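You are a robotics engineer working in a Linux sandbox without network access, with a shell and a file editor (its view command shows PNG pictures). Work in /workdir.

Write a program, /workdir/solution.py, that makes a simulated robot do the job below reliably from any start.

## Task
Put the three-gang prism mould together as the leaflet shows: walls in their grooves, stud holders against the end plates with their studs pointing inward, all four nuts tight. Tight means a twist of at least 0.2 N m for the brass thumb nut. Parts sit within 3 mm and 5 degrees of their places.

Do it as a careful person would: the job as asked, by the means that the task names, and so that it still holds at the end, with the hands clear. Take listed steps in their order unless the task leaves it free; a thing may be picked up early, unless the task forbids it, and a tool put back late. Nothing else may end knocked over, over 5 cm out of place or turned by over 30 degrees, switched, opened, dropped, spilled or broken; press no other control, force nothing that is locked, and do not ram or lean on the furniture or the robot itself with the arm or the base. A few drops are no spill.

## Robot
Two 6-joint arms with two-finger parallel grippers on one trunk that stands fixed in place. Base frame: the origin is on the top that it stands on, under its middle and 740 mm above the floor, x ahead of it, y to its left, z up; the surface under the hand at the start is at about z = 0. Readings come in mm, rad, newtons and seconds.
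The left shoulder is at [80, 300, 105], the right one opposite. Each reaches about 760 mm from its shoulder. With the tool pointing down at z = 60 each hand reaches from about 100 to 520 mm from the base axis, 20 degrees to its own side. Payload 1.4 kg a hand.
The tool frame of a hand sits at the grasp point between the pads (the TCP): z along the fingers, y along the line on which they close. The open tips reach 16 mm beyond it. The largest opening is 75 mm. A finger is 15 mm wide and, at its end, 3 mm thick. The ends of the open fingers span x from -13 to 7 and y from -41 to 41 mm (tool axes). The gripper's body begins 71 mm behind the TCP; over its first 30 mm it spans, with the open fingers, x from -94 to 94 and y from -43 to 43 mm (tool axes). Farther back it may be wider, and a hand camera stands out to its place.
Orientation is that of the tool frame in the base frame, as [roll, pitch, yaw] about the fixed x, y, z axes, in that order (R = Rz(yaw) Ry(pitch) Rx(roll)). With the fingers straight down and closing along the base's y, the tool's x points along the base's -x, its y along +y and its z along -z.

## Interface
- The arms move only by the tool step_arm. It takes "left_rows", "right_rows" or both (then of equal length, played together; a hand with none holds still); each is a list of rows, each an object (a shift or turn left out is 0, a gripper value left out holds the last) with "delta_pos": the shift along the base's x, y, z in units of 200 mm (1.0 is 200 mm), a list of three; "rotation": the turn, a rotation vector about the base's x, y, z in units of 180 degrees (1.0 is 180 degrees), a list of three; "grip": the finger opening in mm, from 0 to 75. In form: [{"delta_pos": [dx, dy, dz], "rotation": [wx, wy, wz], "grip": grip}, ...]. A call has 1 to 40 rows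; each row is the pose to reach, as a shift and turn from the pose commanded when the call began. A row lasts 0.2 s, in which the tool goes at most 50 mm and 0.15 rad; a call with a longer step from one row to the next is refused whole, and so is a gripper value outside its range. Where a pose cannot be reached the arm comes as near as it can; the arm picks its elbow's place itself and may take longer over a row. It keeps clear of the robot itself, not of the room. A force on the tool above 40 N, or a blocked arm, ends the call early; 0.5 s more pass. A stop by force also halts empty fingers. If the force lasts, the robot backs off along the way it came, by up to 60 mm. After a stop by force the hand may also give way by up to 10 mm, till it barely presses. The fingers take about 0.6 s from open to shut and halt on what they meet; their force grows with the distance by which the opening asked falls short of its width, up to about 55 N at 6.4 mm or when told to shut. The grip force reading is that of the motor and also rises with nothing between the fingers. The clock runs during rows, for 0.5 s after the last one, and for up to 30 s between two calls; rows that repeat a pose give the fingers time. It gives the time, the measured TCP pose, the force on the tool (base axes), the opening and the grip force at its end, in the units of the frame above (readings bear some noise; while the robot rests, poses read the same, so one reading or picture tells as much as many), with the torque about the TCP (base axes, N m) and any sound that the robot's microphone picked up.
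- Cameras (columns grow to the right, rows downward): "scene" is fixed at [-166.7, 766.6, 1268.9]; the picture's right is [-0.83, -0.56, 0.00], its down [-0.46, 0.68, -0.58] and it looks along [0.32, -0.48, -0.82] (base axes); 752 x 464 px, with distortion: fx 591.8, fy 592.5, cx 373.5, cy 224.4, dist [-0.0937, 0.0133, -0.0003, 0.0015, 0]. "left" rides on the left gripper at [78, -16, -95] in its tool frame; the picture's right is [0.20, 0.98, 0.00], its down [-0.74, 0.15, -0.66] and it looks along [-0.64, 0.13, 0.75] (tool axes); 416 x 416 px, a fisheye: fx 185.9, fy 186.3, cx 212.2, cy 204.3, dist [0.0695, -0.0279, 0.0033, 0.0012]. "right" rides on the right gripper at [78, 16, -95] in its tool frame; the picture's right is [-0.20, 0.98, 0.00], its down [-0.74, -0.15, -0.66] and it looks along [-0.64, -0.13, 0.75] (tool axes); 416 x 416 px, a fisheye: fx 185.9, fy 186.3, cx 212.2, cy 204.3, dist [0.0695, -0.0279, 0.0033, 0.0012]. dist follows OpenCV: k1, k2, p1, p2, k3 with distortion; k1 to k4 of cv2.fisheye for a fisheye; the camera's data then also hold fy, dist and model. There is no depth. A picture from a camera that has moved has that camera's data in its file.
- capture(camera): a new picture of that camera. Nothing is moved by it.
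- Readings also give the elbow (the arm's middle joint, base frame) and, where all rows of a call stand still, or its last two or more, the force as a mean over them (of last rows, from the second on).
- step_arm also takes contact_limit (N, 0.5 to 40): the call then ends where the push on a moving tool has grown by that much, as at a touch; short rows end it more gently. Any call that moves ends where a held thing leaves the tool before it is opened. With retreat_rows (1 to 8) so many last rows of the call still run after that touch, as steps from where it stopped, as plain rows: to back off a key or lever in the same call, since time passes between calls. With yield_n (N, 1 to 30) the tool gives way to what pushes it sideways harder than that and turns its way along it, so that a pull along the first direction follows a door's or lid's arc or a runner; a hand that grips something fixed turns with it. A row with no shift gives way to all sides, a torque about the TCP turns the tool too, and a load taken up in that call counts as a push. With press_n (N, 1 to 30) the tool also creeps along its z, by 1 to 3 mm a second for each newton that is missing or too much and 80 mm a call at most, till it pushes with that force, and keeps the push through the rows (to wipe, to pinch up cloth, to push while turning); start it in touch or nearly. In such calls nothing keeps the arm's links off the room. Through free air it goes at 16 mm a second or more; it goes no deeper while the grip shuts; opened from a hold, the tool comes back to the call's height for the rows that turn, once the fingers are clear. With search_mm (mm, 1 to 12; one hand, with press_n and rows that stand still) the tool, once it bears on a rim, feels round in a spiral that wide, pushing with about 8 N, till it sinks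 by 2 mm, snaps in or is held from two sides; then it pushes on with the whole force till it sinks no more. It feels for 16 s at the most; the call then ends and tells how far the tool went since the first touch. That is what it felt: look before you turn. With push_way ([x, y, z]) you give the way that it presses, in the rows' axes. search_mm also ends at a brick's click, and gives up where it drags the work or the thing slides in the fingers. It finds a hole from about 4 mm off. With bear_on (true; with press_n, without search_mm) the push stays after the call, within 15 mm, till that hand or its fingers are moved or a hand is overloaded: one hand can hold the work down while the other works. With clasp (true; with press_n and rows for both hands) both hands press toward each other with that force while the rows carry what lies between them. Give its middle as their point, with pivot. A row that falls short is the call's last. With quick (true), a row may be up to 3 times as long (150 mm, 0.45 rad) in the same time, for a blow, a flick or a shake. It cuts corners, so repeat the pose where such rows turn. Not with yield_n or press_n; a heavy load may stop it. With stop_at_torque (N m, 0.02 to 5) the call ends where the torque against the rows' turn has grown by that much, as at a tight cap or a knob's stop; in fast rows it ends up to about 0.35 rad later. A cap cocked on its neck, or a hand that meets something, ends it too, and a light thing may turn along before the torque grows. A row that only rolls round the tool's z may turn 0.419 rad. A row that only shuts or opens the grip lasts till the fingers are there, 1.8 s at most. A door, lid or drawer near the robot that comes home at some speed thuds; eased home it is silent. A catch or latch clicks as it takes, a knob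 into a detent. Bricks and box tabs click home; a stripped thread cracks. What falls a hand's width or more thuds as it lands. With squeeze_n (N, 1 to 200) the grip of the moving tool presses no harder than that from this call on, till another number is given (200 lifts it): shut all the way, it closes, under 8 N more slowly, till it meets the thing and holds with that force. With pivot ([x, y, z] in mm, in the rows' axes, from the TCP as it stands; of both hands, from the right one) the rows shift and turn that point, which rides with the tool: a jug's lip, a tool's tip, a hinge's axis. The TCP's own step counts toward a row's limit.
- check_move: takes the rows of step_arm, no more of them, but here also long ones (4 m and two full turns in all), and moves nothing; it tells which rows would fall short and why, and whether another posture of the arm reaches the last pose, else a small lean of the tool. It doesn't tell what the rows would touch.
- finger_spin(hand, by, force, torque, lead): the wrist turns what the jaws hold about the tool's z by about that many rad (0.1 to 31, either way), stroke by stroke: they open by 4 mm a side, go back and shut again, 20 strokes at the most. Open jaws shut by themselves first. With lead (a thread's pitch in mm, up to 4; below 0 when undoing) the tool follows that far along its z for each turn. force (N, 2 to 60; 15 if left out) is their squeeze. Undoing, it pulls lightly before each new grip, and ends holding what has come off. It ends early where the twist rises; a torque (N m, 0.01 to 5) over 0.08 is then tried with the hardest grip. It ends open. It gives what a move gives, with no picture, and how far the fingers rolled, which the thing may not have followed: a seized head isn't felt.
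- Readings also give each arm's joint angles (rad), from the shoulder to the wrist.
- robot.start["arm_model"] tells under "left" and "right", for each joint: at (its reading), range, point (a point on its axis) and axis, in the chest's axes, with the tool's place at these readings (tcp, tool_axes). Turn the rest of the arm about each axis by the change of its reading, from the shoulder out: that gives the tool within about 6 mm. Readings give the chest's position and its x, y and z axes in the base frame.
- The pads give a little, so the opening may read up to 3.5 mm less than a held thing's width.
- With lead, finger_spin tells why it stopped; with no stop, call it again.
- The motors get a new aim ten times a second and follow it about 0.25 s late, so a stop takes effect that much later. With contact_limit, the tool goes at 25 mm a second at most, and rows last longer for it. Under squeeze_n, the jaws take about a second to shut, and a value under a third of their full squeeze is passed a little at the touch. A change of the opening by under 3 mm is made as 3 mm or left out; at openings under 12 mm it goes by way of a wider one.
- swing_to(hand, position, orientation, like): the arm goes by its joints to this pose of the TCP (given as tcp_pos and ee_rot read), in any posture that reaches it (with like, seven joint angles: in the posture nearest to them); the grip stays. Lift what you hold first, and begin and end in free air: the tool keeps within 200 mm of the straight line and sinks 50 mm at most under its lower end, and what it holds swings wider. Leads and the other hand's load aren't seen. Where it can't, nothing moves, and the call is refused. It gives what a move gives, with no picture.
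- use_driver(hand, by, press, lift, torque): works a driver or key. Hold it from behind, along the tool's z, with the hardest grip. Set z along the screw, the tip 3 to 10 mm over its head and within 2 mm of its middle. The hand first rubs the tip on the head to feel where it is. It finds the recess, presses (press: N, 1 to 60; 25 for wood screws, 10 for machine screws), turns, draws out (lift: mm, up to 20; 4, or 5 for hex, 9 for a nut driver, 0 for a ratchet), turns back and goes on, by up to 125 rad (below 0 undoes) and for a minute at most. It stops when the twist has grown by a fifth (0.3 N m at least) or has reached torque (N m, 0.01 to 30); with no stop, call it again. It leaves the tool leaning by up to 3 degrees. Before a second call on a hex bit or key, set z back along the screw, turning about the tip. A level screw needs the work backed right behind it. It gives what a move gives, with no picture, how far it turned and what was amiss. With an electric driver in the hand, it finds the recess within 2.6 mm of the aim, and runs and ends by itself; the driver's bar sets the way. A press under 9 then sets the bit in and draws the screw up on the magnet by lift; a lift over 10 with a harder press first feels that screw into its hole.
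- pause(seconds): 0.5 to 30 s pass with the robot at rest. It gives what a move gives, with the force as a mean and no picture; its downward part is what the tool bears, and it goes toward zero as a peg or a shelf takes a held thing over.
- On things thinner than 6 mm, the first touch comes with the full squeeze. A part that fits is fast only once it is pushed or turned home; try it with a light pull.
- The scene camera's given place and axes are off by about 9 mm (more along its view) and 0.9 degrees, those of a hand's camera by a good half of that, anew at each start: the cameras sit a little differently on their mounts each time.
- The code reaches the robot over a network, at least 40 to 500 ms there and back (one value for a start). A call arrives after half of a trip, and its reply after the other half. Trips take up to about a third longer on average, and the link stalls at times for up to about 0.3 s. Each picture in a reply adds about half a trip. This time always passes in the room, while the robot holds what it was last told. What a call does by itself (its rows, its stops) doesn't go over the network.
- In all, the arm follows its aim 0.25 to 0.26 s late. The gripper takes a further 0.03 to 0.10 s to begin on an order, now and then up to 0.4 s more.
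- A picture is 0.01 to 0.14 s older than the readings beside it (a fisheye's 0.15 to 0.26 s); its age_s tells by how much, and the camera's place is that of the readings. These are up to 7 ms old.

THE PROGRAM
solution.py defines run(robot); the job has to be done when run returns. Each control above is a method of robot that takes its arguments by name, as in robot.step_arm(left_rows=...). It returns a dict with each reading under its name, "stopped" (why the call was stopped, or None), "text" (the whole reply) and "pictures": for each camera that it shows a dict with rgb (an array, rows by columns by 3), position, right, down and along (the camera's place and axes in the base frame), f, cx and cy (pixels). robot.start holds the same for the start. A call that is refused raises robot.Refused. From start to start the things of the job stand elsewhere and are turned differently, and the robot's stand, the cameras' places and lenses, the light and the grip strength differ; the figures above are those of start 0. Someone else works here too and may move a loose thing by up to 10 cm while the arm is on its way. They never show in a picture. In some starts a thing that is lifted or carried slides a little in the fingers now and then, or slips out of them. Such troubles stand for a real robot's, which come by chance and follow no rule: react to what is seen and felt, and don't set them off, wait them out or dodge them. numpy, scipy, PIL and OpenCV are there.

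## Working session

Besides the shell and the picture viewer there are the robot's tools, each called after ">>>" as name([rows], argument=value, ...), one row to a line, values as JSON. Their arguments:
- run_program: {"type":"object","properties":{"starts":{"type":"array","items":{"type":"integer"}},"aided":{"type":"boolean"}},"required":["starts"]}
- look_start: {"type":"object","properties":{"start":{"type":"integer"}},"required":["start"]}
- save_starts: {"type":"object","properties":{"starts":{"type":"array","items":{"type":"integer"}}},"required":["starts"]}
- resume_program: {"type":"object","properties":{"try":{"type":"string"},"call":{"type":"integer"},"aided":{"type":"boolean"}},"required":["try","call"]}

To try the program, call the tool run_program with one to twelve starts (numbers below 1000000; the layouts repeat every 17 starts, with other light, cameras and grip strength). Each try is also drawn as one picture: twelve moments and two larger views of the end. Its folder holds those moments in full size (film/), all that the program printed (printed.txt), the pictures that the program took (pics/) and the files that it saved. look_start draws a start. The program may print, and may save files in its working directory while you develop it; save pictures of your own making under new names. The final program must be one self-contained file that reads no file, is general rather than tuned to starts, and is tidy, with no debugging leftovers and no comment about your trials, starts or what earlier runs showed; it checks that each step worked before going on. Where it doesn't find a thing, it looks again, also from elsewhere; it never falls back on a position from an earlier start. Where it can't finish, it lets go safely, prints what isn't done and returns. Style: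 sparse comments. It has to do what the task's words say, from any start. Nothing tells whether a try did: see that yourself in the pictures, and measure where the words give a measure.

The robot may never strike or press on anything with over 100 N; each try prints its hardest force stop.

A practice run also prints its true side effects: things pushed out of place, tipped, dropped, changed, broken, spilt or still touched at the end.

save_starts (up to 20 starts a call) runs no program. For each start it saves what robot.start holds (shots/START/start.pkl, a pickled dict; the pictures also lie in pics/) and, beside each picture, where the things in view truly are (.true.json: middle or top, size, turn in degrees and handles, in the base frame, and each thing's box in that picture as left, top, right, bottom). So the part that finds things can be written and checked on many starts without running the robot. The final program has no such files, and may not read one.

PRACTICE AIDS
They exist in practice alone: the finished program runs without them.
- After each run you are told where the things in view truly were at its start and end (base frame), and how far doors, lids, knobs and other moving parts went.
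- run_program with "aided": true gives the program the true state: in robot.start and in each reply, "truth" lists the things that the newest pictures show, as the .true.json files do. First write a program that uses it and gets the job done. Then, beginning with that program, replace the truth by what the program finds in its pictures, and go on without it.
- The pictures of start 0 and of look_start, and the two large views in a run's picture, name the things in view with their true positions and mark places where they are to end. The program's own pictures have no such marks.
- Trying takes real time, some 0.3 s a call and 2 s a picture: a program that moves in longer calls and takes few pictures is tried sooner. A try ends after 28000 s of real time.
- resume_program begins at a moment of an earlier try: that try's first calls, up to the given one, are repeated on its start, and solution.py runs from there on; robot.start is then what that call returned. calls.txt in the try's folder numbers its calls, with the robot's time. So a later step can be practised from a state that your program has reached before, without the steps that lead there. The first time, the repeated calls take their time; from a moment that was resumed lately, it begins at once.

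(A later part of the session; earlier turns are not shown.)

```bash
cd /workdir; cat src/d_arm.py src/e_plan.py
```

```text
# ---------------------------------------------------------------- one arm

DOWN = np.diag([-1.0, 1.0, -1.0])
STIFFNESS = np.array([80.0, 80.0, 80.0, 10.0, 10.0, 10.0])
FRICTION = np.array([6, 11, 10, 7, 7, 7]) / 1000
# Joint offsets (rad), give of the four loaded joints (rad per N m) and shift of the arm's foot (mm).
ERROR_MEAN = np.r_[np.zeros(6), 0.0015, 0.008, 0.011, 0.015, np.zeros(3)]
ERROR_SPREAD = np.r_[0.02, 0.02, 0.03, 0.045, 0.035, 0.035, 0.002, 0.004, 0.008, 0.01, 8, 5, 6]
PARKING = 0.7
MAST = np.array([[(-45, -45, 0), (45, 45, 900)]], float)
PARKED_ARM = np.array([[(-240, -68, 140), (195, 68, 460)], [(-110, -68, 0), (60, 68, 140)]], float)


class Trouble(Exception):
    """A step did not work out."""


class Blocked(Trouble):
    """A move was not begun, for want of room."""


def camera_mount(name):
    side = 1 if name == "right" else -1
    along = unit(np.array([-0.643, -0.133 * side, 0.7545]))
    right = np.array([-0.203 * side, 0.979, 0])
    right = unit(right - along * (along @ right))
    return frame((78, 16 * side, -95), np.stack([right, np.cross(along, right), along], 1))


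class Arm:
    """Moves an arm by its joints, and corrects its readings by a model of its errors that pictures teach."""

    def __init__(self, robot, name):
        self.robot, self.name = robot, name
        self.side = 1 if name == "left" else -1
        chest = frame(robot.start["chest position"], np.array(robot.start["chest axes"], float).T)
        self.chain = Chain(robot.start["arm_model"][name], chest)
        self.error = ERROR_MEAN.copy()
        self.mount = camera_mount(name)
        self.take(None, None)
        self.view = None
        self.opening = 75.0
        foot = self.chain.point[0] * (1, 1, 0)
        self.home = self.chain.inverse(frame(foot, Z * self.side * PARKING) @ frame((138, 0, 180), rot(-0.55 * Y) @ DOWN))[0]
        self.fence = [(PARKED_ARM, frame(foot * (1, -1, 0), -Z * self.side * PARKING)), (MAST, np.eye(4))]
        self.parked, self.adrift = True, False
        self.note(robot.start)
        self.aim = self.q.copy()

    def note(self, reply):
        read = lambda key: reply[self.name + key]
        pose = frame(read("_tcp_pos"), Rotation.from_euler("xyz", read("_ee_rot")).as_matrix())
        q = np.array(read("_joint angles"), float)[self.chain.used]
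        trust = np.repeat((0.0007 / 0.15, 0.0007 / 0.001), 3)
        J = trust[:, None] * self.chain.jacobian(q)
        self.q = q + np.linalg.solve(J.T @ J + np.eye(6), J.T @ (trust * gap(self.chain.forward(q), pose)))
        self.width, self.force = read("_gripper_width"), np.array(read("_contact_force"), float)
        self.reply = reply

    def call(self, control, **arguments):
        try:
            self.note(getattr(self.robot, control)(**arguments))
        except self.robot.Refused as refusal:
            raise Trouble("the %s arm refused a move (%s)" % (self.name, refusal))

    def torques(self, q, own=True):
        """Gravity's torque on each joint (N m) from the load and, if asked, the arm's own weight."""
        points, axes = self.chain.joints(q)
        tool = self.chain.forward(q)
        weights = [(apply(tool, self.load[1]), self.load[0], 6)]
        if own:
            weights += [(points[..., 1:3, :].mean(-2), 1.2, 2), (points[..., 2:4, :].mean(-2), 1.0, 3), (points[..., 3, :], 0.45, 4),
                        (apply(tool, (-44, 0, -166)), 0.4, 5), (apply(tool, (-35, 0, -100)), 0.9, 6)]
        return sum(np.sum(axes * np.cross(at[..., None, :] - points, -0.00981 * mass * Z), -1) * (np.arange(6) < borne)
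                   for at, mass, borne in weights)

    def bend(self, q):
        return self.error[:6] + np.r_[0, self.error[6:10], 0] * self.torques(q)

    def pose(self, q=None):
        """Where the tool truly is at these readings of the joints."""
        q = self.q if q is None else q
        return shifted(self.chain.forward(q + self.bend(q)), self.error[10:])

    def error_slope(self, q):
        J = self.chain.jacobian(q + self.bend(q))
        return np.hstack([J, (J * self.torques(q))[:, 1:5], np.eye(6)[:, :3]])

    def solve(self, T):
        """Joint readings for a batch of tool poses, and the room (rad) that is left to the joints' stops."""
        true, stretch, _ = self.chain.inverse(shifted(T, -self.error[10:]))
        q = true - self.bend(true - self.bend(true))
        low, high = self.chain.range.T
        low = np.maximum(low, np.where(np.arange(6) == 2, self.chain.straight + 0.2, low))
        room = np.minimum(q - low, high - q).min(-1)
        return q, np.where(stretch > 1, room, stretch / 200 - 0.2)

    def posture(self, T):
        """Joint readings for a tool pose, which must be in reach or no farther out of it than the hand is now."""
        q, room = self.solve(T)
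        if room < min(self.solve(self.pose())[1], 0) - 0.03:
            raise Blocked("a place is out of the %s arm's reach" % self.name)
        return q

    def hover(self, T, spare):
        """Joint readings for a tool pose, or for one so much higher if that is in reach."""
        q, room = self.solve(shifted(T, Z * spare))
        return q if room > 0.02 else self.posture(T)

    def stretched(self, q):
        """From 0 to 1, how near the arm is to full stretch, where it moves and feels least well."""
        return ramp(q[..., 2] - self.chain.straight, 0.85, 0.4)

    def bones(self, q):
        """Points along the turntable, the upper arm, the forearm (eight each) and the wrist."""
        points = np.moveaxis(self.chain.joints(q)[0] + self.error[10:], -2, 0)
        return np.concatenate([np.linspace(a, b, n, axis=-2) for a, b, n in zip(points, points[1:], (8, 8, 8, 3))], -2)

    def body(self):
        """Balls that cover the arm and its hand."""
        bones, hand = self.bones(self.q), hand_balls(self.name, self.opening)
        return np.vstack([bones, apply(self.pose(), hand[:, :3])]), np.r_[np.full(len(bones), 48), hand[:, 3] + 6]

    def elbow_room(self, q):
        """For each posture, the least gap of the arm to the other arm, the mast and the partition, and of the hand to its own arm."""
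        bones, hand = self.bones(q), hand_balls(self.name, self.opening)[-22:]
        own = np.linalg.norm(apply(self.pose(q), hand[:, :3])[:, :, None] - bones[:, None, 4:15], axis=-1) - hand[:, 3:] - 42
        return np.minimum(clearance(bones[:, 8:], 40, self.fence), own.min((1, 2)))

    def aim_for(self, q):
        """The command under which the joints come to these readings with the load."""
        return q - self.torques(q, own=False) / STIFFNESS

    def drag(self, q):
        """How far the joints trail their command by friction."""
        return FRICTION + 0.15 * np.abs(self.aim_for(q) - q)

    def strides(self, path):
        """The length of each step of a path: its shift in mm, or a like measure of its turn."""
        steps = np.diff(self.chain.forward(path), axis=0)
        return np.maximum(np.linalg.norm(steps[:, :3, 3], axis=1), 219 * np.linalg.norm(steps[:, :3, :3], axis=(1, 2)))

    def play(self, aims, grip=None, **options):
        """Commands these joint angles, one to a row, and one opening or one for each row; False if the arm fell short or met the torque it was to stop at."""
        knots = np.vstack([self.aim, np.clip(np.atleast_2d(aims), *(self.chain.range + (0.01, -0.01)).T)])
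        counts = 1 + (self.strides(knots) / (128 if options.get("quick") else 43)).astype(int)
        aims = np.vstack([np.linspace(a, b, count + 1)[1:] for a, b, count in zip(knots, knots[1:], counts)])
        while len(aims):
            start = self.chain.forward(self.aim)
            steps = np.array([gap(start, T) for T in self.chain.forward(aims[:40])])
            for step, before in zip(steps[1:, 3:], steps[:, 3:]):
                step -= 2 * np.pi * unit(step) * (np.linalg.norm(step - before) > np.pi)
            rows = [dict(delta_pos=list(d[:3] / 200), rotation=list(d[3:] / np.pi)) for d in steps]
            for row, opening in zip(rows, () if grip is None else np.atleast_1d(grip)):
                row["grip"] = self.opening = float(opening)
            self.call("step_arm", **{self.name + "_rows": rows}, **options)
            self.aim, aims = aims[len(steps) - 1], aims[len(steps):]
            stopped = self.reply["stopped"]
            if stopped or "out of reach" in self.reply["text"]:
                self.anchor(self.aim_for(self.q))
                if stopped and "stop_at_torque" not in options:
                    raise Trouble(stopped)
                return False
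        if self.adrift:
            self.anchor(self.aim)
        return True

    def glide(self, aims, speed=200.0, rest=0, **options):
        """Commands a path through these joint angles that starts and ends gently (speed in mm/s)."""
        knots = np.vstack([self.aim, aims])
        t = np.linspace(0, len(knots) - 1, 20 * len(knots))
        path = np.stack([np.interp(t, np.arange(len(knots)), column) for column in knots.T], 1)
        length = np.r_[0, np.cumsum(self.strides(path) + 1e-9)]
        count = int(np.ceil(length[-1] / (0.2 * speed))) + (2 if length[-1] > 0.2 * speed else 0)
        pace = np.minimum(1, np.minimum(np.arange(count) + 0.6, np.arange(count)[::-1] + 0.6) / 2)
        marks = np.cumsum(pace) / pace.sum() * length[-1]
        rows = np.stack([np.interp(marks, length, column) for column in path.T], 1)
        return self.play(np.vstack([rows] + [rows[-1]] * rest), **options)

    def anchor(self, aim):
        """Gives an absolute command, after a call that has moved the command by itself; if that is refused, it is tried after the next move."""
        aim = np.clip(aim, *(self.chain.range + (0.01, -0.01)).T)
        T = self.chain.forward(aim)
        try:
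            self.call("swing_to", hand=self.name, position=list(T[:3, 3]), like=list(self.reply[self.name + "_joint angles"]),
                      orientation=list(Rotation.from_matrix(T[:3, :3]).as_euler("xyz")))
            self.aim, self.adrift = aim, False
        except Trouble:
            self.aim, self.adrift = self.q, True

    def press(self, aims, force):
        """Commands these joint angles while pushing down, and then rests on what it has met."""
        self.play(aims, press_n=force, push_way=[0, 0, -1])
        self.anchor(self.q)

    def grip(self, opening, squeeze=200):
        self.play([self.aim] * np.size(opening), opening, squeeze_n=squeeze)

    def take(self, part, held):
        """Notes what the hand carries, and its pose in the tool's frame."""
        self.part, self.held, self.taken = part, held, held
        self.load = (KINDS[part.kind].mass, apply(held, middle_of(part.kind))) if part else (0.0, np.zeros(3))

    def look(self):
        view = View(self.robot.capture(camera=self.name)["pictures"][self.name])
        view.pose = self.pose() @ self.mount
        mask_hand(view, self.mount, self.width)
        self.view = view
        return view


# ---------------------------------------------------------------- room to move, grasps

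def hand_balls(name, opening):
    """Centres and radii of balls that cover the hand, in the tool's frame."""
    levels = [(16.5, -5, 2.3), (11, -10, 3.3), (5, -16, 4.4), (-3, -23, 5.8), (-11, -30, 7.3), (-20, -38, 11), (-30, -46, 15),
              (-40, -55, 19), (-50, -64, 23)]
    finger = [(x, t, z) for z, far, thick in levels for x in np.linspace(far, 6.4, int((6.4 - far) / 7) + 2) for t in (0, thick)]
    balls = [np.c_[finger_points(finger, side, opening), np.zeros(len(finger))] for side in (-1, 1)]
    y = camera_mount(name)[1, 3]
    body = [(x, y, z, 10) for x, z in ((-56, -53), (-68, -53.5), (-82, -58)) for y in range(-30, 31, 12)]
    body += [(x, y, -74, 18) for x in (-82, -60, -38, -14) for y in (-33, -11, 11, 33)]
    body += [(80, y, -100, 28), (50, 0.7 * y, -115, 18), (20, 0.4 * y, -125, 18), (-44, 0, -110, 42), (-44, 0, -155, 42), (-44, 0, -205, 62)]
    return np.vstack(balls + [body])


def part_balls(kind, radius):
    """Balls of this radius over a part's boxes."""
    grids = [np.stack(np.meshgrid(*[np.linspace(a, b, int((b - a) / 13) + 2) for a, b in box.T]), -1).reshape(-1, 3)
             for box in SHAPES[kind].boxes]
    points = np.vstack(grids)
    return np.c_[points, np.full(len(points), radius)]


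def clearance(centres, radii, obstacles, floor=True):
    """For each set of balls in a batch, the least distance (up to 30 mm) to the table and the obstacles."""
    least = np.minimum((centres[..., 2] - radii).min(-1), 30) if floor else np.full(centres.shape[:-2], 30.0)
    flat, radii = centres.reshape(-1, 3), np.broadcast_to(radii, centres.shape[:-1]).ravel()
    owner = np.repeat(np.arange(least.size), centres.shape[-2])
    least = np.array(least).ravel()
    low, high = flat.min(0) - 95, flat.max(0) + 95
    for boxes, T in obstacles:
        corners = apply(T, boxes.mean((0, 1))) + np.outer((-1, 1), np.abs(T[:3, :3]) @ np.ptp(boxes, axis=(0, 1)))
        if (corners[0] > high).any() or (corners[1] < low).any():
            continue
        local = apply(inv(T), flat)
        outside = np.maximum(boxes[:, 0].min(0) - local, local - boxes[:, 1].max(0)).max(1)
        near = np.flatnonzero(outside - radii < least[owner])
        d = np.maximum(boxes[:, 0] - local[near, None], local[near, None] - boxes[:, 1])
        distance = np.linalg.norm(np.maximum(d, 0), axis=-1) + np.minimum(d.max(-1), 0)
        np.minimum.at(least, owner[near], distance.min(1) - radii[near])
    return least.reshape(centres.shape[:-2])


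def room_for(balls, poses, obstacles, floor=True):
    return clearance(apply(poses, balls[:, :3]), balls[:, 3], obstacles, floor)


def grasps(eye, tips, tilts, shifts=(0,), yaws=(0,)):
    """Tool poses that close along an upright part's y, with the fingertips at these heights and the camera above eye, and their costs."""
    corners = finger_points(FINGER_OUTLINE[1:4] + [(6.4, 0, 16.4)], 1, 0)
    poses, costs = [], []
    for tip, yaw, tilt, shift in product(tips, yaws, tilts, shifts):
        R = rot(Y * tilt * DEG) @ DOWN
        pad = R @ (0, 0, 6 if tip < 15 else 11)
        poses.append(frame(turn=Z * yaw * DEG) @ frame((shift - pad[0], 0, tip - (corners @ R.T)[:, 2].min()), R))
        costs.append((tilt / 20) ** 2 + abs(shift) / 8 + (tip - tips[0]) / 6)
    sighted = apply(np.array(poses), camera_mount("left")[:3, 3])[:, 2] > eye
    return np.array(poses)[sighted], np.array(costs)[sighted]


ON_BACK = frame((0, 19.5, 4), 90 * DEG * X)


def bay_grasps(tip):
    """Grasps of a holder by its faces, with the fingers midway between the walls of a bay."""
    poses, costs = grasps(75, (tip,), TILTS, yaws=(0, 180))
    corners = finger_points(FINGER_OUTLINE, 1, 0)
    outline = apply(poses, np.linspace(corners[:-1], corners[1:], 30).reshape(-1, 3))
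    across = np.ma.masked_where(outline[..., 2] > HEIGHT + 2.5, outline[..., 0])
    poses[:, 0, 3] -= (across.min(1) + across.max(1)) / 2
    narrow = np.array(across.max(1) - across.min(1) < 31 + (29 - tip) / 4)
    return poses[narrow], costs[narrow]


def holder_grasps():
    """Grasps by the faces, and by the stud for a holder that lies on its back."""
    faces, stud = bay_grasps(29), grasps(0, (10.5,), (-48, -20, 0, 20, 44), yaws=(90, 270))
    poses, costs = np.concatenate([faces[0], inv(ON_BACK) @ stud[0]]), np.r_[faces[1], stud[1]]
    return poses[poses[:, 2, 2] < 0.01], costs[poses[:, 2, 2] < 0.01]


class Kind:
    """How a kind of part is handled: its name, its mass (kg), its width between the pads, how deep it goes into its seat,
    its grasps, and the turns (degrees) that leave it looking the same."""

    def __init__(self, name, mass, width, depth, holds, *turns):
        self.name, self.mass, self.depth = name, mass, depth
        self.grasps, self.costs = holds
        self.widths = np.where(np.abs(self.grasps[:, 1, 1]) > 0.5, width, 6)
        self.turns = np.array([np.eye(3)] + [rot(v * DEG) for v in turns])


TILTS = range(-42, 43, 6)
FLIPS = (180 * X, 180 * Y, 180 * Z)
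KINDS = dict(end=Kind("end plate", 0.70, 14, 58, grasps(76, (12, 21), TILTS, (0, -9, 9, -18, 18), (0, 180)), 180 * Y),
             wall=Kind("wall", 0.57, 10, 40, grasps(76, (12, 21), TILTS, (0, -9, 9, -18, 18)), *FLIPS),
             holder=Kind("stud holder", 0.11, 8, 40, holder_grasps(), 90 * Y, 180 * Y, 270 * Y),
             bar=Kind("clamp bar", 0.40, 30, 18, grasps(46, (2.5,), range(-24, 25, 6), (0, -8, 8)), *FLIPS),
             nut=Kind("thumb nut", 0.07, 26, 8, grasps(30, (4,), range(-48, 49, 6)), *[a * Z for a in range(10, 360, 10)]))


def twins(kind, pose):
    """The poses that look the same as this one and stand as nearly upright as any of them."""
    poses = np.array([pose @ frame(middle_of(kind), R) @ frame(-middle_of(kind)) for R in KINDS[kind].turns])
    return poses[poses[:, 2, 2] > poses[:, 2, 2].max() - 0.1]


def seats(kind):
    """The places of a kind of part, in the base plate's frame."""
    if kind == "end":
        return [flat_pose(s * STUD_X, 0, PLATE, s * np.pi / 2) for s in (1, -1)]
    if kind == "wall":
        return [flat_pose(0, y, PLATE, 0) for y in GROOVES]
    if kind == "holder":
        return [flat_pose(s * (STUD_X - 11), y, PLATE, s * np.pi / 2) for s in (1, -1) for y in BAYS]
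    if kind == "bar":
        return [flat_pose(s * STUD_X, 0, PLATE + HEIGHT, np.pi / 2) for s in (1, -1)]
    return [flat_pose(x, y, PLATE + HEIGHT + BAR, 0) for x in (STUD_X, -STUD_X) for y in (STUD_Y, -STUD_Y)]


def hold_costs(arm, tools, obstacles, lift, opening, strain=5):
    """How awkward each of these tool poses is, also when lifted; infinite where it cannot be taken."""
    stack = np.stack([tools, shifted(tools, Z * lift)])
    q, room = arm.solve(stack)
    costs = np.where(room.min(0) > 0.05, 0.1 / np.maximum(room.min(0), 0.05), np.inf) + 4 * ramp(-arm.side * q[0, ..., 0], 1.1, 1.45)
    costs += strain * arm.stretched(q).max(0)
    opening = np.broadcast_to(opening, costs.shape)
    for width in np.unique(opening) if obstacles is not None else ():
        good = np.isfinite(costs) & (opening == width)
        if good.any():
            clear = room_for(hand_balls(arm.name, width), stack[:, good], obstacles + arm.fence[:1]).min(0)
            clear = np.minimum(clear, arm.elbow_room(q[0, good]) + 6)
            costs[good] += np.where(clear > 1.2, 3 / np.maximum(clear, 1.2), np.inf)
    return costs
```

```bash
cd /workdir; cat src/f_bench.py
```

```text
# ---------------------------------------------------------------- the bench: what stands where, and how to get about

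class Part:
    def __init__(self, kind, pose):
        self.kind, self.pose, self.shape = kind, pose, SHAPES[kind]
        self.seat, self.handled, self.fast = None, False, False


POSTS = np.array([*MAST] + [box for y in (-300, 300) for box in (
    [(20, y - 45, 0), (110, y + 45, 150)], [(22, y - 102, 0), (98, y + 102, 20)])], float)
PARTITION = np.array([[(-900, 85, 0), (900, 300, 900)]], float)
ARM_SLACK = prior((2, 2, 1.5), 0.6)


def slab(height):
    return np.array([[(-200, -900, 0), (1000, 900, height)]], float), np.eye(4)


class Bench:
    def __init__(self, robot):
        self.robot = robot
        self.arms = [Arm(robot, "left"), Arm(robot, "right")]
        self.parts = []
        self.base = self.leaflet = self.top = None
        self.sightings, self.views = [], []
        self.fixtures = [(POSTS, np.eye(4))]
        self.unseen = [slab(50)]
        self.hints, self.ghosts = [], []
        self.upset, self.setbacks = False, 0
        self.rng = np.random.default_rng(0)

    def obstacles(self, *skip):
        return self.fixtures + self.unseen + [(p.shape.boxes, p.pose) for p in self.parts if p not in skip]

    def scenery(self, *skip):
        return [(p.shape, p.pose) for p in self.parts if p not in skip]

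    def mould(self):
        return [self.base] + [p for p in self.parts if p.seat is not None]

    def look(self, arm=None):
        """A picture from a hand's camera or the scene's, with a mask of what the robot leaves open."""
        view = arm.look() if arm else View(self.robot.capture(camera="scene")["pictures"]["scene"])
        view.open = view.clear.copy()
        for other in self.arms:
            if other.part:
                other.part.pose = other.pose() @ other.held
            centres, radii = other.body()
            count = 16 if other is arm else None
            blot(view, view.open, centres[:count], radii[:count])
        return view

    def balls(self, arm):
        balls = hand_balls(arm.name, arm.opening)
        if arm.part:
            held = part_balls(arm.part.kind, 0)
            balls = np.vstack([balls, np.c_[apply(arm.held, held[:, :3]), held[:, 3]]])
        return balls

    def raised(self, arm, q, height):
        """A posture with the tool straight above where it is, or else with the arm lifted from the shoulder."""
        T = arm.pose(q)
        rise = max(0.0, height - T[2, 3])
        up, room = arm.solve(shifted(T, Z * rise))
        return up if room > 0.05 else q + np.eye(6)[1] * rise / arm.chain.jacobian(q)[2, 1]

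    def travel(self, arm, goal, speed=200.0):
        """Takes the hand to these joint readings on a way that keeps clear of everything."""
        for other in self.arms:
            if other is not arm and not other.parked:
                self.park(other)
        self.route(arm, goal, speed)

    def ways(self, arm, start, goal):
        """Lists of postures that lead to the goal: the plainest first, and then random detours."""
        yield [start, goal]
        for pull, height in ((0, 100), (0, 130), (0, 170), (0.5, 130), (1, 130)):
            ups = [self.raised(arm, q, height) for q in (start, goal)]
            pulled = [q + pull * (arm.home - q) * (0, 1, 1, 1, 0, 0) for q in ups]
            yield [start, ups[0]] + (pulled if pull else []) + [ups[1], goal]
        ups = np.array([self.raised(arm, q, 100) for q in (start, goal)])
        vias = ups + self.rng.random((400, 2, 1)) * (ups[::-1] - ups) / 2 + self.rng.normal(0, 0.25, (400, 2, 6))
        vias = vias[((arm.solve(arm.pose(vias))[1] > 0.1) & (arm.pose(vias)[..., 2, 3] > 110)).all(1)]
        for first, second in vias[:40]:
            yield [start, ups[0], first, second, ups[1], goal]

    def route(self, arm, goal, speed=200.0):
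        start, balls, obstacles = arm.q, self.balls(arm), self.obstacles(arm.part) + arm.fence[:1]
        room = lambda q: np.minimum(room_for(balls, arm.pose(q), obstacles), arm.elbow_room(q) + 18)
        ends = room(np.array([start, goal]))
        best = (-np.inf, None)
        for number, way in enumerate(self.ways(arm, start, goal)):
            path = np.vstack([np.linspace(a, b, 2 + int(np.abs(b - a).max() / 0.04)) for a, b in zip(way, way[1:])])
            poses = arm.pose(path)
            away = [np.linalg.norm(apply(poses, balls[::9, :3]) - apply(poses[i], balls[::9, :3]), axis=-1).max(-1) for i in (0, -1)]
            need = np.minimum(18, np.minimum(*[end - 1.5 + 0.15 * d for end, d in zip(ends, away)]))
            best = max(best, ((room(path) - need).min(), way), key=lambda entry: entry[0])
            if best[0] > (0 if number < 5 else -4):
                break
        log("route", arm.name, len(best[1]), best[0], number)  # dbg
        if best[0] < -8:
            raise Blocked("there is no free way for the %s hand" % arm.name)
        arm.parked = False
        way = [q for q, before in zip(best[1][1:], best[1]) if np.abs(q - before).max() > 1e-3]
        for q in way:
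            lead = arm.drag(q) * np.sign(q - arm.q) * (np.abs(q - arm.q) > 0.002)
            arm.glide(arm.aim_for(q) + lead, speed, rest=int(q is way[-1]))

    def park(self, arm):
        self.route(arm, arm.home)
        arm.parked = True

    def viewpoints(self, arm, target, distances, count, margin=29):
        """Random postures, clear of everything, in which the hand's camera has the target well in view."""
        rng, foot = self.rng, arm.chain.point[0]
        heading = np.arctan2(*(target - foot)[1::-1])
        R = (axis_turns(Z, heading) @ axis_turns(Y, rng.uniform(-0.75, 0.2, count)) @ axis_turns(X, rng.normal(0, 0.2, count))
             @ axis_turns(Z, rng.uniform(-1.8, 1.8, count)) @ DOWN)
        ray = unit(np.c_[rng.normal(0, 0.15, count), rng.uniform(-0.75, -0.2, count), np.ones(count)])
        sight = apply(arm.mount, ray * rng.uniform(*distances, (count, 1)))
        tools = np.tile(np.eye(4), (count, 1, 1))
        tools[:, :3, :3], tools[:, :3, 3] = R, target - (R @ sight[..., None])[..., 0]
        q, room = arm.solve(tools)
        good = np.flatnonzero(room > 0.12)
        if len(good):
            room = room_for(self.balls(arm), tools[good], self.obstacles(arm.part) + arm.fence[:1])
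            good = good[(room >= margin) & (arm.elbow_room(q[good]) > 15)]
        return q[good], tools[good]

    def in_view(self, arm, tools, points):
        """Which points the hand's camera would show from each of these poses of the tool."""
        eyes = tools @ arm.mount
        return arm.view.shows(arm.view.project((points - eyes[:, None, :3, 3]) @ eyes[:, :3, :3]), arm.view.clear)

    def visit(self, arm, postures):
        """Goes to the first of these postures that has a free way to it, and gives its number."""
        for i, posture in enumerate(postures[:6]):
            try:
                self.travel(arm, posture)
                return i
            except Blocked:
                continue

    def overlook(self, arm, points, distances):
        """A picture from high over the middle of these points that shows them, or None."""
        middle = points.mean(0)
        postures, tools = self.viewpoints(arm, middle, distances, 2500)
        aside = np.linalg.norm(((tools @ arm.mount)[:, :3, 3] - middle)[:, :2], axis=1)
        if self.visit(arm, postures[np.argsort(aside / 500 - self.in_view(arm, tools, points).mean(1))]) is not None:
            return self.look(arm)

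    # ------------------------------------------------------------ calibration

    def find_mount(self, arm):
        """Where the camera sits on the hand, from the outline of the open fingers."""
        nominal = camera_mount(arm.name)
        view = View(self.robot.capture(camera=arm.name)["pictures"][arm.name])
        view.pose = nominal
        spread = joined(prior(3.5, 0.3), np.r_[6 * nominal[:3, 2], 0, 0, 0][:, None])
        for widen in (1, 2):
            fit = Fit([view], [(finger_shape(arm.width), np.eye(4))], spread * np.repeat((widen, 1), 3)[:, None], (0, 0, 0), seek=8)
            log("mount", arm.name, fit.nudge[:3], fit.support)  # dbg
            if fit.support > 0.85:
                arm.mount, arm.view = inv(fit.moved(np.eye(4))) @ nominal, view
                mask_hand(view, arm.mount, arm.width)
                return True
        return False

    def sight_base(self, arm, spread):
        view, tool = self.look(arm), arm.pose()
        fit = Fit([view], [(self.base.shape, self.base.pose)], spread, tool[:3, 3], self.scenery(self.base), seek=5)
        show("calib", view, fit)  # dbg
        if fit.support > 0.7 and fit.seen > 50:
            self.note_base(arm, view, fit.moved(self.base.pose), 3 * np.linalg.inv(fit.info + np.linalg.inv(4 * spread @ spread.T)))

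    def note_base(self, arm, view, seen, noise):
        slack = arm.chain.jacobian(arm.q) * (0.0015, 0.0015, 0.002, 0.004, 0.004, 0.004)
        noise = noise + slack @ slack.T + prior(0.3, 0.1) ** 2
        self.sightings.append((arm, arm.q, inv(seen) @ arm.pose(), np.linalg.inv(np.linalg.cholesky(noise))))
        self.views.append(view)
        self.adjust()

    def adjust(self):
        """The arms' errors and the base plate's place that best explain all sightings of the plate."""
        spread = np.r_[ERROR_SPREAD, ERROR_SPREAD, 30, 30, 0.1]
        mean = np.r_[ERROR_MEAN, ERROR_MEAN, self.base.pose[:2, 3], yaw_of(self.base.pose)]
        state = np.r_[self.arms[0].error, self.arms[1].error, mean[26:]]
        for _ in range(3):
            rows, misses = [np.diag(1 / spread)], [(mean - state) / spread]
            for arm, q, tool, whiten in self.sightings:
                T = self.base.pose @ tool
                miss = whiten @ gap(arm.pose(q), T)
                slope = np.zeros((6, 29))
                first = 13 * self.arms.index(arm)
                slope[:, first:first + 13] = arm.error_slope(q)
                slope[:, 26:] = -about(np.eye(6)[:, [0, 1, 5]], self.base.pose[:3, 3], T[:3, 3])
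                trust = 1 / np.sqrt(1 + miss @ miss / 30) if len(self.sightings) > 3 else 1
                rows.append(trust * whiten @ slope)
                misses.append(trust * miss)
            state = state + np.linalg.lstsq(np.vstack(rows) * spread, np.concatenate(misses), rcond=None)[0] * spread
            self.arms[0].error, self.arms[1].error = state[:13], state[13:26]
            self.base.pose = flat_pose(state[26], state[27], 0, state[28])
        for view, (arm, _, tool, _) in zip(self.views, self.sightings):
            view.pose = self.base.pose @ tool @ arm.mount
        log("adjust", np.array([np.linalg.norm(m) for m in misses[1:]]).round(1))  # dbg

    def calibrate(self, arm, wanted=8):
        """Looks at the base plate from postures that tell most about the arm's errors."""
        known = np.eye(13)
        for attempt in range(2 * wanted):
            done = sum(s[0] is arm for s in self.sightings)
            if done >= wanted:
                break
            postures, tools = self.viewpoints(arm, self.base.pose[:3, 3], (190, 300) if done else (260, 340), 600)
            shown = self.in_view(arm, tools, apply(self.base.pose, self.base.shape.samples[::9, 0] * (1.15, 1.15, 1))).mean(1)
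            postures = postures[np.argsort(-shown)[:max(3, len(shown) * (done + 1) // (done + 4))]]
            postures = self.rng.permutation(postures)[:60]
            slopes = np.array([np.linalg.solve(prior(1, 0.3), arm.error_slope(q)) * ERROR_SPREAD for q in postures])
            order = np.argsort([0.3 * np.abs(q - arm.q).max() - np.linalg.slogdet(known + s.T @ s)[1] for q, s in zip(postures, slopes)])
            taken = self.visit(arm, postures[order])
            if taken is not None:
                known += slopes[order[taken]].T @ slopes[order[taken]]
                self.sight_base(arm, prior(14, 2.5) if done < 2 else prior(6, 1.8) if done < 4 else prior(3, 1))
        log("error", arm.name, arm.error[:10] * 1000, arm.error[10:], self.base.pose[:2, 3], yaw_of(self.base.pose) / DEG)  # dbg
        if sum(s[0] is arm for s in self.sightings) < wanted / 2:
            raise Trouble("the %s hand's camera does not make out the base plate" % arm.name)
```

```bash
cd /workdir; cat src/fa_survey.py
```

```text
# ---------------------------------------------------------------- finding the parts

class Survey(Bench):
    def put_leaflet(self, pose):
        """Notes the leaflet, and the partition that stands behind it."""
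        self.leaflet = Part("leaflet", pose)
        self.parts = [p for p in self.parts if p.kind != "leaflet"] + [self.leaflet]
        self.fixtures[1:] = [(PARTITION, flat_pose(pose[0, 3], pose[1, 3], 0, yaw_of(pose)))]
        for arm in self.arms:
            arm.fence[2:] = self.fixtures[1:]

    def fold_up(self):
        """Draws both arms in and finds where their cameras sit."""
        for arm in self.arms:
            self.route(arm, np.r_[arm.q[0], arm.home[1:]])
            found = self.find_mount(arm)
            for pan in (0.5, -0.4, 1):
                if not found:
                    self.route(arm, arm.home * (pan, 1, 1, 1, 1, 1))
                    found = self.find_mount(arm)
            self.park(arm)
            if not found:
                raise Trouble("the %s hand's camera does not make out its fingers" % arm.name)

    def overview(self):
        """Notes the leaflet from the scene camera's pictures, and gives the likely poses of the base plate."""
        found = dict(leaflet=[], base=[])
        for pan in (1, -0.7, 0.2):
            for arm in self.arms:
                self.route(arm, arm.home * (pan, 1, 1, 1, 1, 1))
            view = self.look()
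            for kind, entries in found.items():
                for _, T in Hunt(view, kind, lambda _: 0, self.rng).run(view.open, count=5000)[:5]:
                    fit = Fit([view], [(SHAPES[kind], T)], prior((12, 12, 4), (1, 1, 3)), T[:3, 3])
                    entries.append((fit.merit * min(fit.seen / 60, 1), fit.moved(T)))
                entries.sort(key=lambda entry: -entry[0])
                log(kind, [(round(s, 2), *T[:2, 3].round()) for s, T in entries[:4]])  # dbg
            show("first", view, parts=[(SHAPES[k], e[0][1]) for k, e in found.items()])  # dbg
            if all(entries and entries[0][0] > 0.45 for entries in found.values()):
                break
        for arm in self.arms:
            self.park(arm)
        if not found["leaflet"]:
            raise Trouble("the leaflet is not to be seen")
        self.put_leaflet(found["leaflet"][0][1])
        ahead = apply(self.fixtures[1][1], (0, -215, 0))
        return [T for _, T in found["base"] if np.linalg.norm(T[:3, 3] - ahead) < 200][:2]

    def find_base(self, guesses):
        """Finds the base plate before the leaflet with a hand's camera, while that is not yet calibrated."""
        for attempt in range(6):
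            target = guesses[0][:3, 3] if guesses and attempt < 4 else apply(self.fixtures[1][1], (0, -215, 0))
            arm = sorted(self.arms, key=lambda arm: -arm.side * target[1])[attempt % 2]
            view = self.overlook(arm, target + 170 * axis_turns(Z, np.arange(24) * np.pi / 12) @ X, (270, 350))
            tool = arm.pose()[:3, 3]
            if not view:
                continue
            near = view.open - blot(view, view.open.copy(), target[None], 110)
            tries = [(T, prior(10, 2.5)) for _, T in Hunt(view, "base", lambda _: -20, self.rng).run(near, 1, (25, 0.04, 0.04))[:3]]
            tries += [(T, joined(about(prior(8, 2.5), tool, T[:3, 3]), prior((14, 14, 0), (0, 0, 2)))) for T in guesses]
            fits = [(Fit([view], [(SHAPES["base"], T)], spread, T[:3, 3], seek=5), T) for T, spread in tries]
            fit, T = max(fits, key=lambda entry: entry[0].merit * min(entry[0].seen, 100), default=(None, None))
            log("base", [(round(f.support, 2), round(f.seen), *f.moved(T)[:3, 3].round()) for f, T in fits])  # dbg
            show("first", view, fit)  # dbg
            if fit and fit.support > 0.75 and fit.seen > 60:
                T = fit.moved(T) @ frame(turn=Z * np.pi * (T[1, 0] < 0))
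                self.base = Part("base", flat_pose(T[0, 3], T[1, 3], 0, yaw_of(T)))
                self.parts.append(self.base)
                self.note_base(arm, view, T, prior(3, 0.7) ** 2)
                return
        raise Trouble("the base plate is not to be seen")

    def get_bearings(self):
        """Finds the leaflet and the base plate, and calibrates both arms on the plate."""
        self.parts, self.sightings, self.views = [], [], []
        guesses = self.overview()
        self.unseen = [slab(50), (SHAPES["leaflet"].boxes + [[(-25, 0, 0), (25, 25, 25)]], self.leaflet.pose)]
        self.find_base(guesses)
        for arm in sorted(self.arms, key=lambda arm: arm.parked):
            self.calibrate(arm)
        offsets = [(self.base.pose - T)[:3, 3] * (1, 1, 0) for T in guesses if np.linalg.norm((self.base.pose - T)[:2, 3]) < 60]
        T = shifted(self.leaflet.pose, offsets[0] if offsets else 0)
        fit = Fit(self.best_views("leaflet", T, self.views), [(SHAPES["leaflet"], T)], prior((10, 10, 2), (1, 0.5, 2)), T[:3, 3], self.scenery(self.leaflet))
        log("leaflet", T[:3, 3], fit.nudge, fit.support, fit.seen)  # dbg
        self.put_leaflet(fit.moved(T) if fit.support > 0.5 else T)

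    # ------------------------------------------------------------ where to look

    def find_edges(self, views):
        """Notes the bench top's frame and how far it reaches to the sides and the front, from where the views show its colour."""
        grid = np.array([(x, y, 0.0) for x in range(-840, 841, 12) for y in range(-560, 441, 12)])
        middle = self.fixtures[1][1] @ frame((0, -300, 0))
        votes, weights = np.full(len(grid), 0.001), np.full(len(grid), 0.005)
        for view in views:
            P = apply(inv(view.pose) @ middle, grid)
            uv = view.project(P)
            weight = view.shows(uv, view.open) * (P[:, 2] > 0) * (300 / np.linalg.norm(P, axis=1)) ** 4
            votes += weight * (1 - 2 * np.maximum(sample(view.colour("steel"), uv), sample(view.colour("blue"), uv)))
            weights += weight
        options = []
        for yaw in np.arange(-12, 13) * DEG:
            x, y, _ = (grid @ rot(Z * yaw)).T
            sums = [np.bincount((out[band] / 12).astype(int), (votes / weights)[band]).cumsum() for out, band in (
                (-x, (x < 0) & (abs(y) < 320)), (x, (x > 0) & (abs(y) < 320)), (-y, (y < 0) & (abs(x) < 480)))]
            options.append((sum(s.max() for s in sums), yaw, [12 * s.argmax() + 12 for s in sums]))
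        _, yaw, (left, right, front) = max(options)
        self.top = middle @ frame(turn=Z * yaw), np.array([(-max(left, 450), -max(front, 300)), (max(right, 450), 370)])
        log("bench", yaw / DEG, left, right, front)  # dbg

    def on_bench(self, points, margin=0):
        local, (low, high) = apply(inv(self.top[0]), points)[..., :2], self.top[1]
        return ((local > low + margin) & (local < high - margin)).all(-1)

    def table(self):
        """Points over the bench top that nothing fixed covers."""
        points = np.array([(x, y, 20.0) for x in range(-140, 900, 40) for y in range(-760, 761, 40)])
        points = points[self.on_bench(points, 20)]
        return points[clearance(points[:, None], np.zeros(1), self.fixtures + [(self.leaflet.shape.boxes, self.leaflet.pose)], False) > 15]

    def covered(self, view, eyes, points, mask):
        """How well a camera like the view's, at each of these poses, shows each point within a mask."""
        P = (points - eyes[:, None, :3, 3]) @ eyes[:, :3, :3]
        distance = np.linalg.norm(P, axis=-1)
        steep = (eyes[:, None, 2, 3] - points[:, 2]) / distance
        return (view.shows(view.project(P), mask) * ramp(distance, 520, 340) * ramp(steep, 0.45, 0.7)
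                * ramp(P[..., 2] / distance, 0.42, 0.68))

    def shown(self, view, points, *skip):
        return self.covered(view, view.pose[None], points, view.open)[0] * ~hidden(points, view, self.scenery(*skip))

    def best_views(self, kind, T, views, count=3):
        points = apply(T, corners_of(kind))
        worth = [self.shown(v, points, self.leaflet).mean() / np.linalg.norm(v.pose[:3, 3] - T[:3, 3]) for v in views]
        return [views[i] for i in np.argsort(worth)[::-1][:count] if worth[i] >= 0.3 * max(worth)]

    def explore(self, points, views, least):
        """Adds the picture that does most to show each of these points twice with its surroundings, if one is worth taking."""
        inner = lambda mask: cv2.erode(mask, cv2.getStructuringElement(cv2.MORPH_ELLIPSE, (31, 31)))
        shown = [self.covered(view, view.pose[None], points, inner(view.open))[0] for view in views]
        wanted = np.clip(1 - 0.65 * sum(shown, np.zeros(len(points))), 0, 1)
        options = []
        for arm in [arm for arm in self.arms if arm.part] or self.arms:
            mine = wanted * (np.linalg.norm(points - arm.chain.point[0], axis=1) < 850)
            for target in points[self.rng.choice(len(points), 10, p=mine / mine.sum())] if mine.sum() > 0.1 else []:
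                postures, tools = self.viewpoints(arm, target, (230, 430), 80)
                if len(postures):
                    gain = np.minimum(0.65 * self.covered(arm.view, tools @ arm.mount, points, inner(arm.view.clear)), wanted).sum(1)
                    gain *= (0.75 if arm.parked else 1) / (1 + 0.1 * np.abs(postures - arm.q).max(1))
                    options.append((gain.max(), arm, postures[gain.argmax()]))
        for gain, arm, posture in sorted(options, key=lambda entry: -entry[0])[:5]:
            if gain > least and self.visit(arm, [posture]) is not None:
                views.append(self.look(arm))
                log("explore", gain, wanted.sum())  # dbg
                show("survey", views[-1])  # dbg
                return True
        return False

    # ------------------------------------------------------------ what the pictures show

    def floor(self, places):
        """The height of what lies under these places: the table, the rack or the mould."""
        height = np.zeros(len(places))
        for part in self.mould() + [p for p in self.parts if p.kind == "rack"]:
            size = part.shape.boxes[0, 1]
            inside = (np.abs(apply(inv(part.pose), np.c_[places, height])[:, :2]) < size[:2]).all(1)
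            height[inside] = np.maximum(height[inside], part.pose[2, 3] + size[2])
        return height

    def fresh(self, view, kind, loose):
        """The pixels that show the bench, less those that known things of this kind's colour take up."""
        h, w = view.mask.shape
        eye, grid = view.pose[:3, 3], np.stack(np.meshgrid(np.arange(2, w, 4), np.arange(2, h, 4)), -1)
        rays = view.rays(grid.reshape(-1, 2)) @ view.pose[:3, :3].T
        ground = eye + rays * (-eye[2] / np.minimum(rays[:, 2:], -0.01))
        free = self.on_bench(ground, -20) & (rays[:, 2] < -0.3)
        known = [p for p in self.parts if p is self.leaflet or COLOURS[p.kind] == COLOURS[kind] and not (loose and p is self.base)]
        for boxes, T in self.fixtures[:1] + [(p.shape.boxes, p.pose) for p in known]:
            free[free] = ~blocked(apply(inv(T), ground[free]), apply(inv(T), eye), boxes + [[-4] * 3, [4] * 3])
        return view.open * cv2.resize(free.reshape(grid.shape[:2]).astype(np.uint8), (w, h), interpolation=cv2.INTER_NEAREST)

    def rested(self, kind, T):
        """The pose near this one in which the part rests on what is under it."""
        middle, R = apply(T, middle_of(kind)), T[:3, :3]
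        ups = [R @ rot(-X * rest * DEG) @ up for rest in RESTS[kind] for up in (Z, -Z)] + [R @ X, -R @ X] * (kind in ("holder", "nut"))
        up = max(ups, key=lambda up: up[2])
        if up[2] > np.cos(6 * DEG):
            R = rot(unit(np.cross(up, Z)) * np.arccos(min(up[2], 1))) @ R
        points = (part_balls(kind, 0)[:, :3] - middle_of(kind)) @ R.T
        floors = np.zeros(len(points)) if kind == "rack" else self.floor(middle[:2] + points[:, :2])
        heights = np.r_[np.unique(floors) - points[:, 2].min(), (floors - points[:, 2]).max()]
        middle[2] = heights[np.argmin(np.abs(heights - middle[2]))]
        return frame(middle, R) @ frame(-middle_of(kind))

    def weigh(self, kind, T, views, others, lean=1.0):
        """How well the views bear out a part near this pose, how much of it they show, and its pose."""
        shape, centre = SHAPES[kind], apply(T, middle_of(kind))
        spread = prior((5, 5, 3.5), (lean, lean, max(lean, 250 / np.ptp(shape.boxes[..., 0]))))
        rows = []
        for view in views:
            fit = Fit([view], [(shape, T)], spread, centre, others, seek=2)
            pose = fit.moved(T)
            merit = fit.merit * ramp(share(view, COLOURS[kind], tinted(kind, pose), others), 0.1, 0.6)
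            if kind == "holder":
                stud = apply(pose, np.linspace((0, 8, 19.5), (0, 16, 19.5), 6))
                merit *= ramp(share(view, "steel", stud, others + [(BARE_HOLDER, pose)], 0.3), -0.6, 0.4)
            if fit.seen > 10:
                rows.append((merit, fit.seen, fit.nudge))
        if not rows:
            return 0.0, 0.0, T
        merit, seen, nudges = map(np.array, zip(*rows))
        nudge = np.average(nudges, 0, seen * np.maximum(merit, 0.01) ** 3)
        return merit @ seen / seen.sum(), seen.sum(), nudged(frame(centre), nudge) @ frame(-centre) @ T

    def overlaps(self, kind, T):
        things = [(p.shape.boxes, p.pose) for p in self.parts if p.kind not in ("rack", "base") or kind == "rack"]
        core = np.c_[middle_of(kind) + 0.6 * (part_balls(kind, 0)[:, :3] - middle_of(kind)), part_balls(kind, 0)[:, 3]]
        return room_for(core, T[None], things + self.fixtures[:1], False)[0] < -1

    def missing(self, *kinds):
        return sum(COUNTS[kind] - sum(p.kind == kind for p in self.parts) for kind in kinds or KINDS)

    def candidates(self, views, kinds, loose):
        """Unlike poses, the likeliest first, in which these views may show the missing parts."""
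        pool, kept = [], []
        for view, kind in product(views, [kind for kind in kinds if self.missing(kind)]):
            hunt, fresh = Hunt(view, kind, (lambda _: 0) if kind == "rack" else self.floor, self.rng), self.fresh(view, kind, loose)
            found = hunt.run(fresh, 3, (6, 0.1, 0.25), 5000) if loose else hunt.run(fresh)
            pool += [(score, kind, T) for score, T in found if score > 0.35]
        for _, kind, T in sorted(pool, key=lambda entry: -entry[0]):
            marks = np.r_[apply(T, middle_of(kind)), 30 * np.abs(T[:3, :2]).ravel()]
            if not any(k == kind and np.abs(marks - m).max() < 5 for k, m in kept):
                kept.append((kind, marks))
                if self.missing(kind) and not self.overlaps(kind, T):
                    yield kind, T

    def find_rack(self, views):
        results = [self.weigh(kind, T, self.best_views(kind, T, views), self.scenery())
                   for kind, T in islice(self.candidates(views, ["rack"], False), 8)]
        merit, _, T = max(results, key=lambda entry: entry[0], default=(0, 0, None))
        log("rack", sorted(round(r[0], 2) for r in results))  # dbg
        if merit > 0.3:
            self.parts.append(Part("rack", self.rested("rack", T)))

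    def detect(self, views, loose=False, fresh=0):
        """Adds the missing parts that these views, or the last so many, show, the plainest first; loose ones may lie in any way."""
        doubtful = []
        for kind, T in islice(self.candidates(views[-fresh:], KINDS, loose), 20 if fresh else 80):
            shown, lean = self.best_views(kind, T, views), 4.0 if loose or kind == "holder" else 1.0
            results = [self.weigh(k, pose, shown, self.scenery(), lean) + (k,) for k, pose in rivals(kind, T)]
            merit, seen, T, kind = max(results, key=lambda entry: entry[0])
            merit = merit * ramp(seen, 15, 25 if kind in ("nut", "holder") else 70) - 0.2 * (apply(T, middle_of(kind))[2] > PLATE + HEIGHT)
            if merit > 0.7:
                self.admit(kind, T)
            elif merit > 0.55 and all(np.linalg.norm(T[:3, 3] - place) > 30 for place in self.ghosts):
                doubtful.append((min(merit, self.weigh(kind, self.rested(kind, T), shown, self.scenery(), lean)[0]), kind, T))
            log("weighed", kind, [round(r[0], 2) for r in results], seen, T[:3, 3].round(), round(yaw_of(T) / DEG), T[2, :3]) if merit > 0.55 else 0  # dbg
        for merit, kind, T in sorted(doubtful, key=lambda entry: -entry[0]):
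            if merit > 0.55:
                self.admit(kind, T)

    def admit(self, kind, T):
        """Adds a part at the resting pose near this one, if it can be there."""
        pose = self.rested(kind, T)
        middle = apply(pose, middle_of(kind))
        beside = room_for(part_balls(kind, 0), pose[None], [(self.leaflet.shape.boxes, self.leaflet.pose)], False)[0]
        on_plate = (np.abs(apply(inv(self.base.pose), middle)[:2]) < (145, 120)).all()
        expected = COLOURS[kind] != "steel" or not on_plate or any(np.linalg.norm(hint - middle) < 150 for hint in self.hints)
        if expected and self.missing(kind) and not self.overlaps(kind, pose) and self.on_bench(middle, 12) and beside > 3 and abs(pose[2, 3] - T[2, 3]) < 12:
            self.parts.append(Part(kind, pose))
            log("found", kind, pose[:3, 3].round())  # dbg

    def survey(self, views):
        """Looks all over the bench for the rack and the parts."""
        self.unseen = [slab(50)]
        for _ in range(20):
            self.find_edges(self.views + views)
            if not self.explore(self.table(), views, 3.5):
                break
        if self.missing("rack"):
            self.find_rack(views)
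        self.detect(views)
        self.detect(views, True)
        self.search()

    def search(self):
        """Looks for missing parts, first where they were last known to be."""
        table = self.table()
        areas = [table[np.linalg.norm((table - hint)[:, :2], axis=1) < radius] for radius in (90, 180) for hint in self.hints]
        self.unseen, taken = [slab(80)], []
        for points in areas + [table]:
            views = []
            while self.missing() and len(points) and len(views) < 20 and self.explore(points, views, 0.006 * len(points) + 0.7):
                taken.append(views[-1])
                if self.missing("rack") and self.missing("holder"):
                    self.find_rack(taken)
                self.detect(taken, fresh=1)
                self.detect(taken, True, fresh=1)
        self.unseen, self.hints = [], []

    def lose(self, part):
        log("LOST", part.kind, part.pose[:3, 3])  # dbg
        self.parts.remove(part)
        self.hints.append(part.pose[:3, 3])
        if not part.handled:
            self.ghosts.append(part.pose[:3, 3])

    def review(self, view, place, target=None):
        """Brings the loose things round a place up to date from a view; False if one is gone or is not as it was taken to be."""
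        same = True
        loose = [p for p in self.parts if p.kind in COUNTS and p.seat is None and all(p is not arm.part for arm in self.arms)]
        for part in sorted(loose, key=lambda p: (p is target, p.kind != "rack")):
            away = clearance(place[None, None], np.zeros(1) + 150, [(part.shape.boxes, part.pose)], False)[0] + 150
            shown = self.shown(view, apply(part.pose, corners_of(part.kind) * (0.9, 0.9, 1)), part).mean()
            if part is not target and (away > 160 or shown < 0.35):
                continue
            lean = 4.0 if part.kind == "holder" else 1.0 if abs(part.pose[2, 2]) > 0.999 else 3.0
            looks = [(k, T) for k, T in rivals(part.kind, part.pose) if k == part.kind][:2 if part is target else 1]
            results = [self.weigh(k, T, [view], self.scenery(part), lean) for k, T in looks]
            flipped = len(results) > 1 and results[1][0] > results[0][0] + 0.06
            merit, seen, T = results[int(flipped)]
            log("review", part.kind, part is target, shown, [round(r[0], 2) for r in results], seen, gap(part.pose, T)[:3])  # dbg
            if merit > (0.35 if part.kind == "rack" else 0.45) and (away < 100 or part is target):
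                part.pose, same = self.rested(part.kind, T), same and not flipped
            elif part is target or merit < 0.15 and shown > 0.6 and part.kind != "rack":
                self.lose(part)
                same = False
        return same
```

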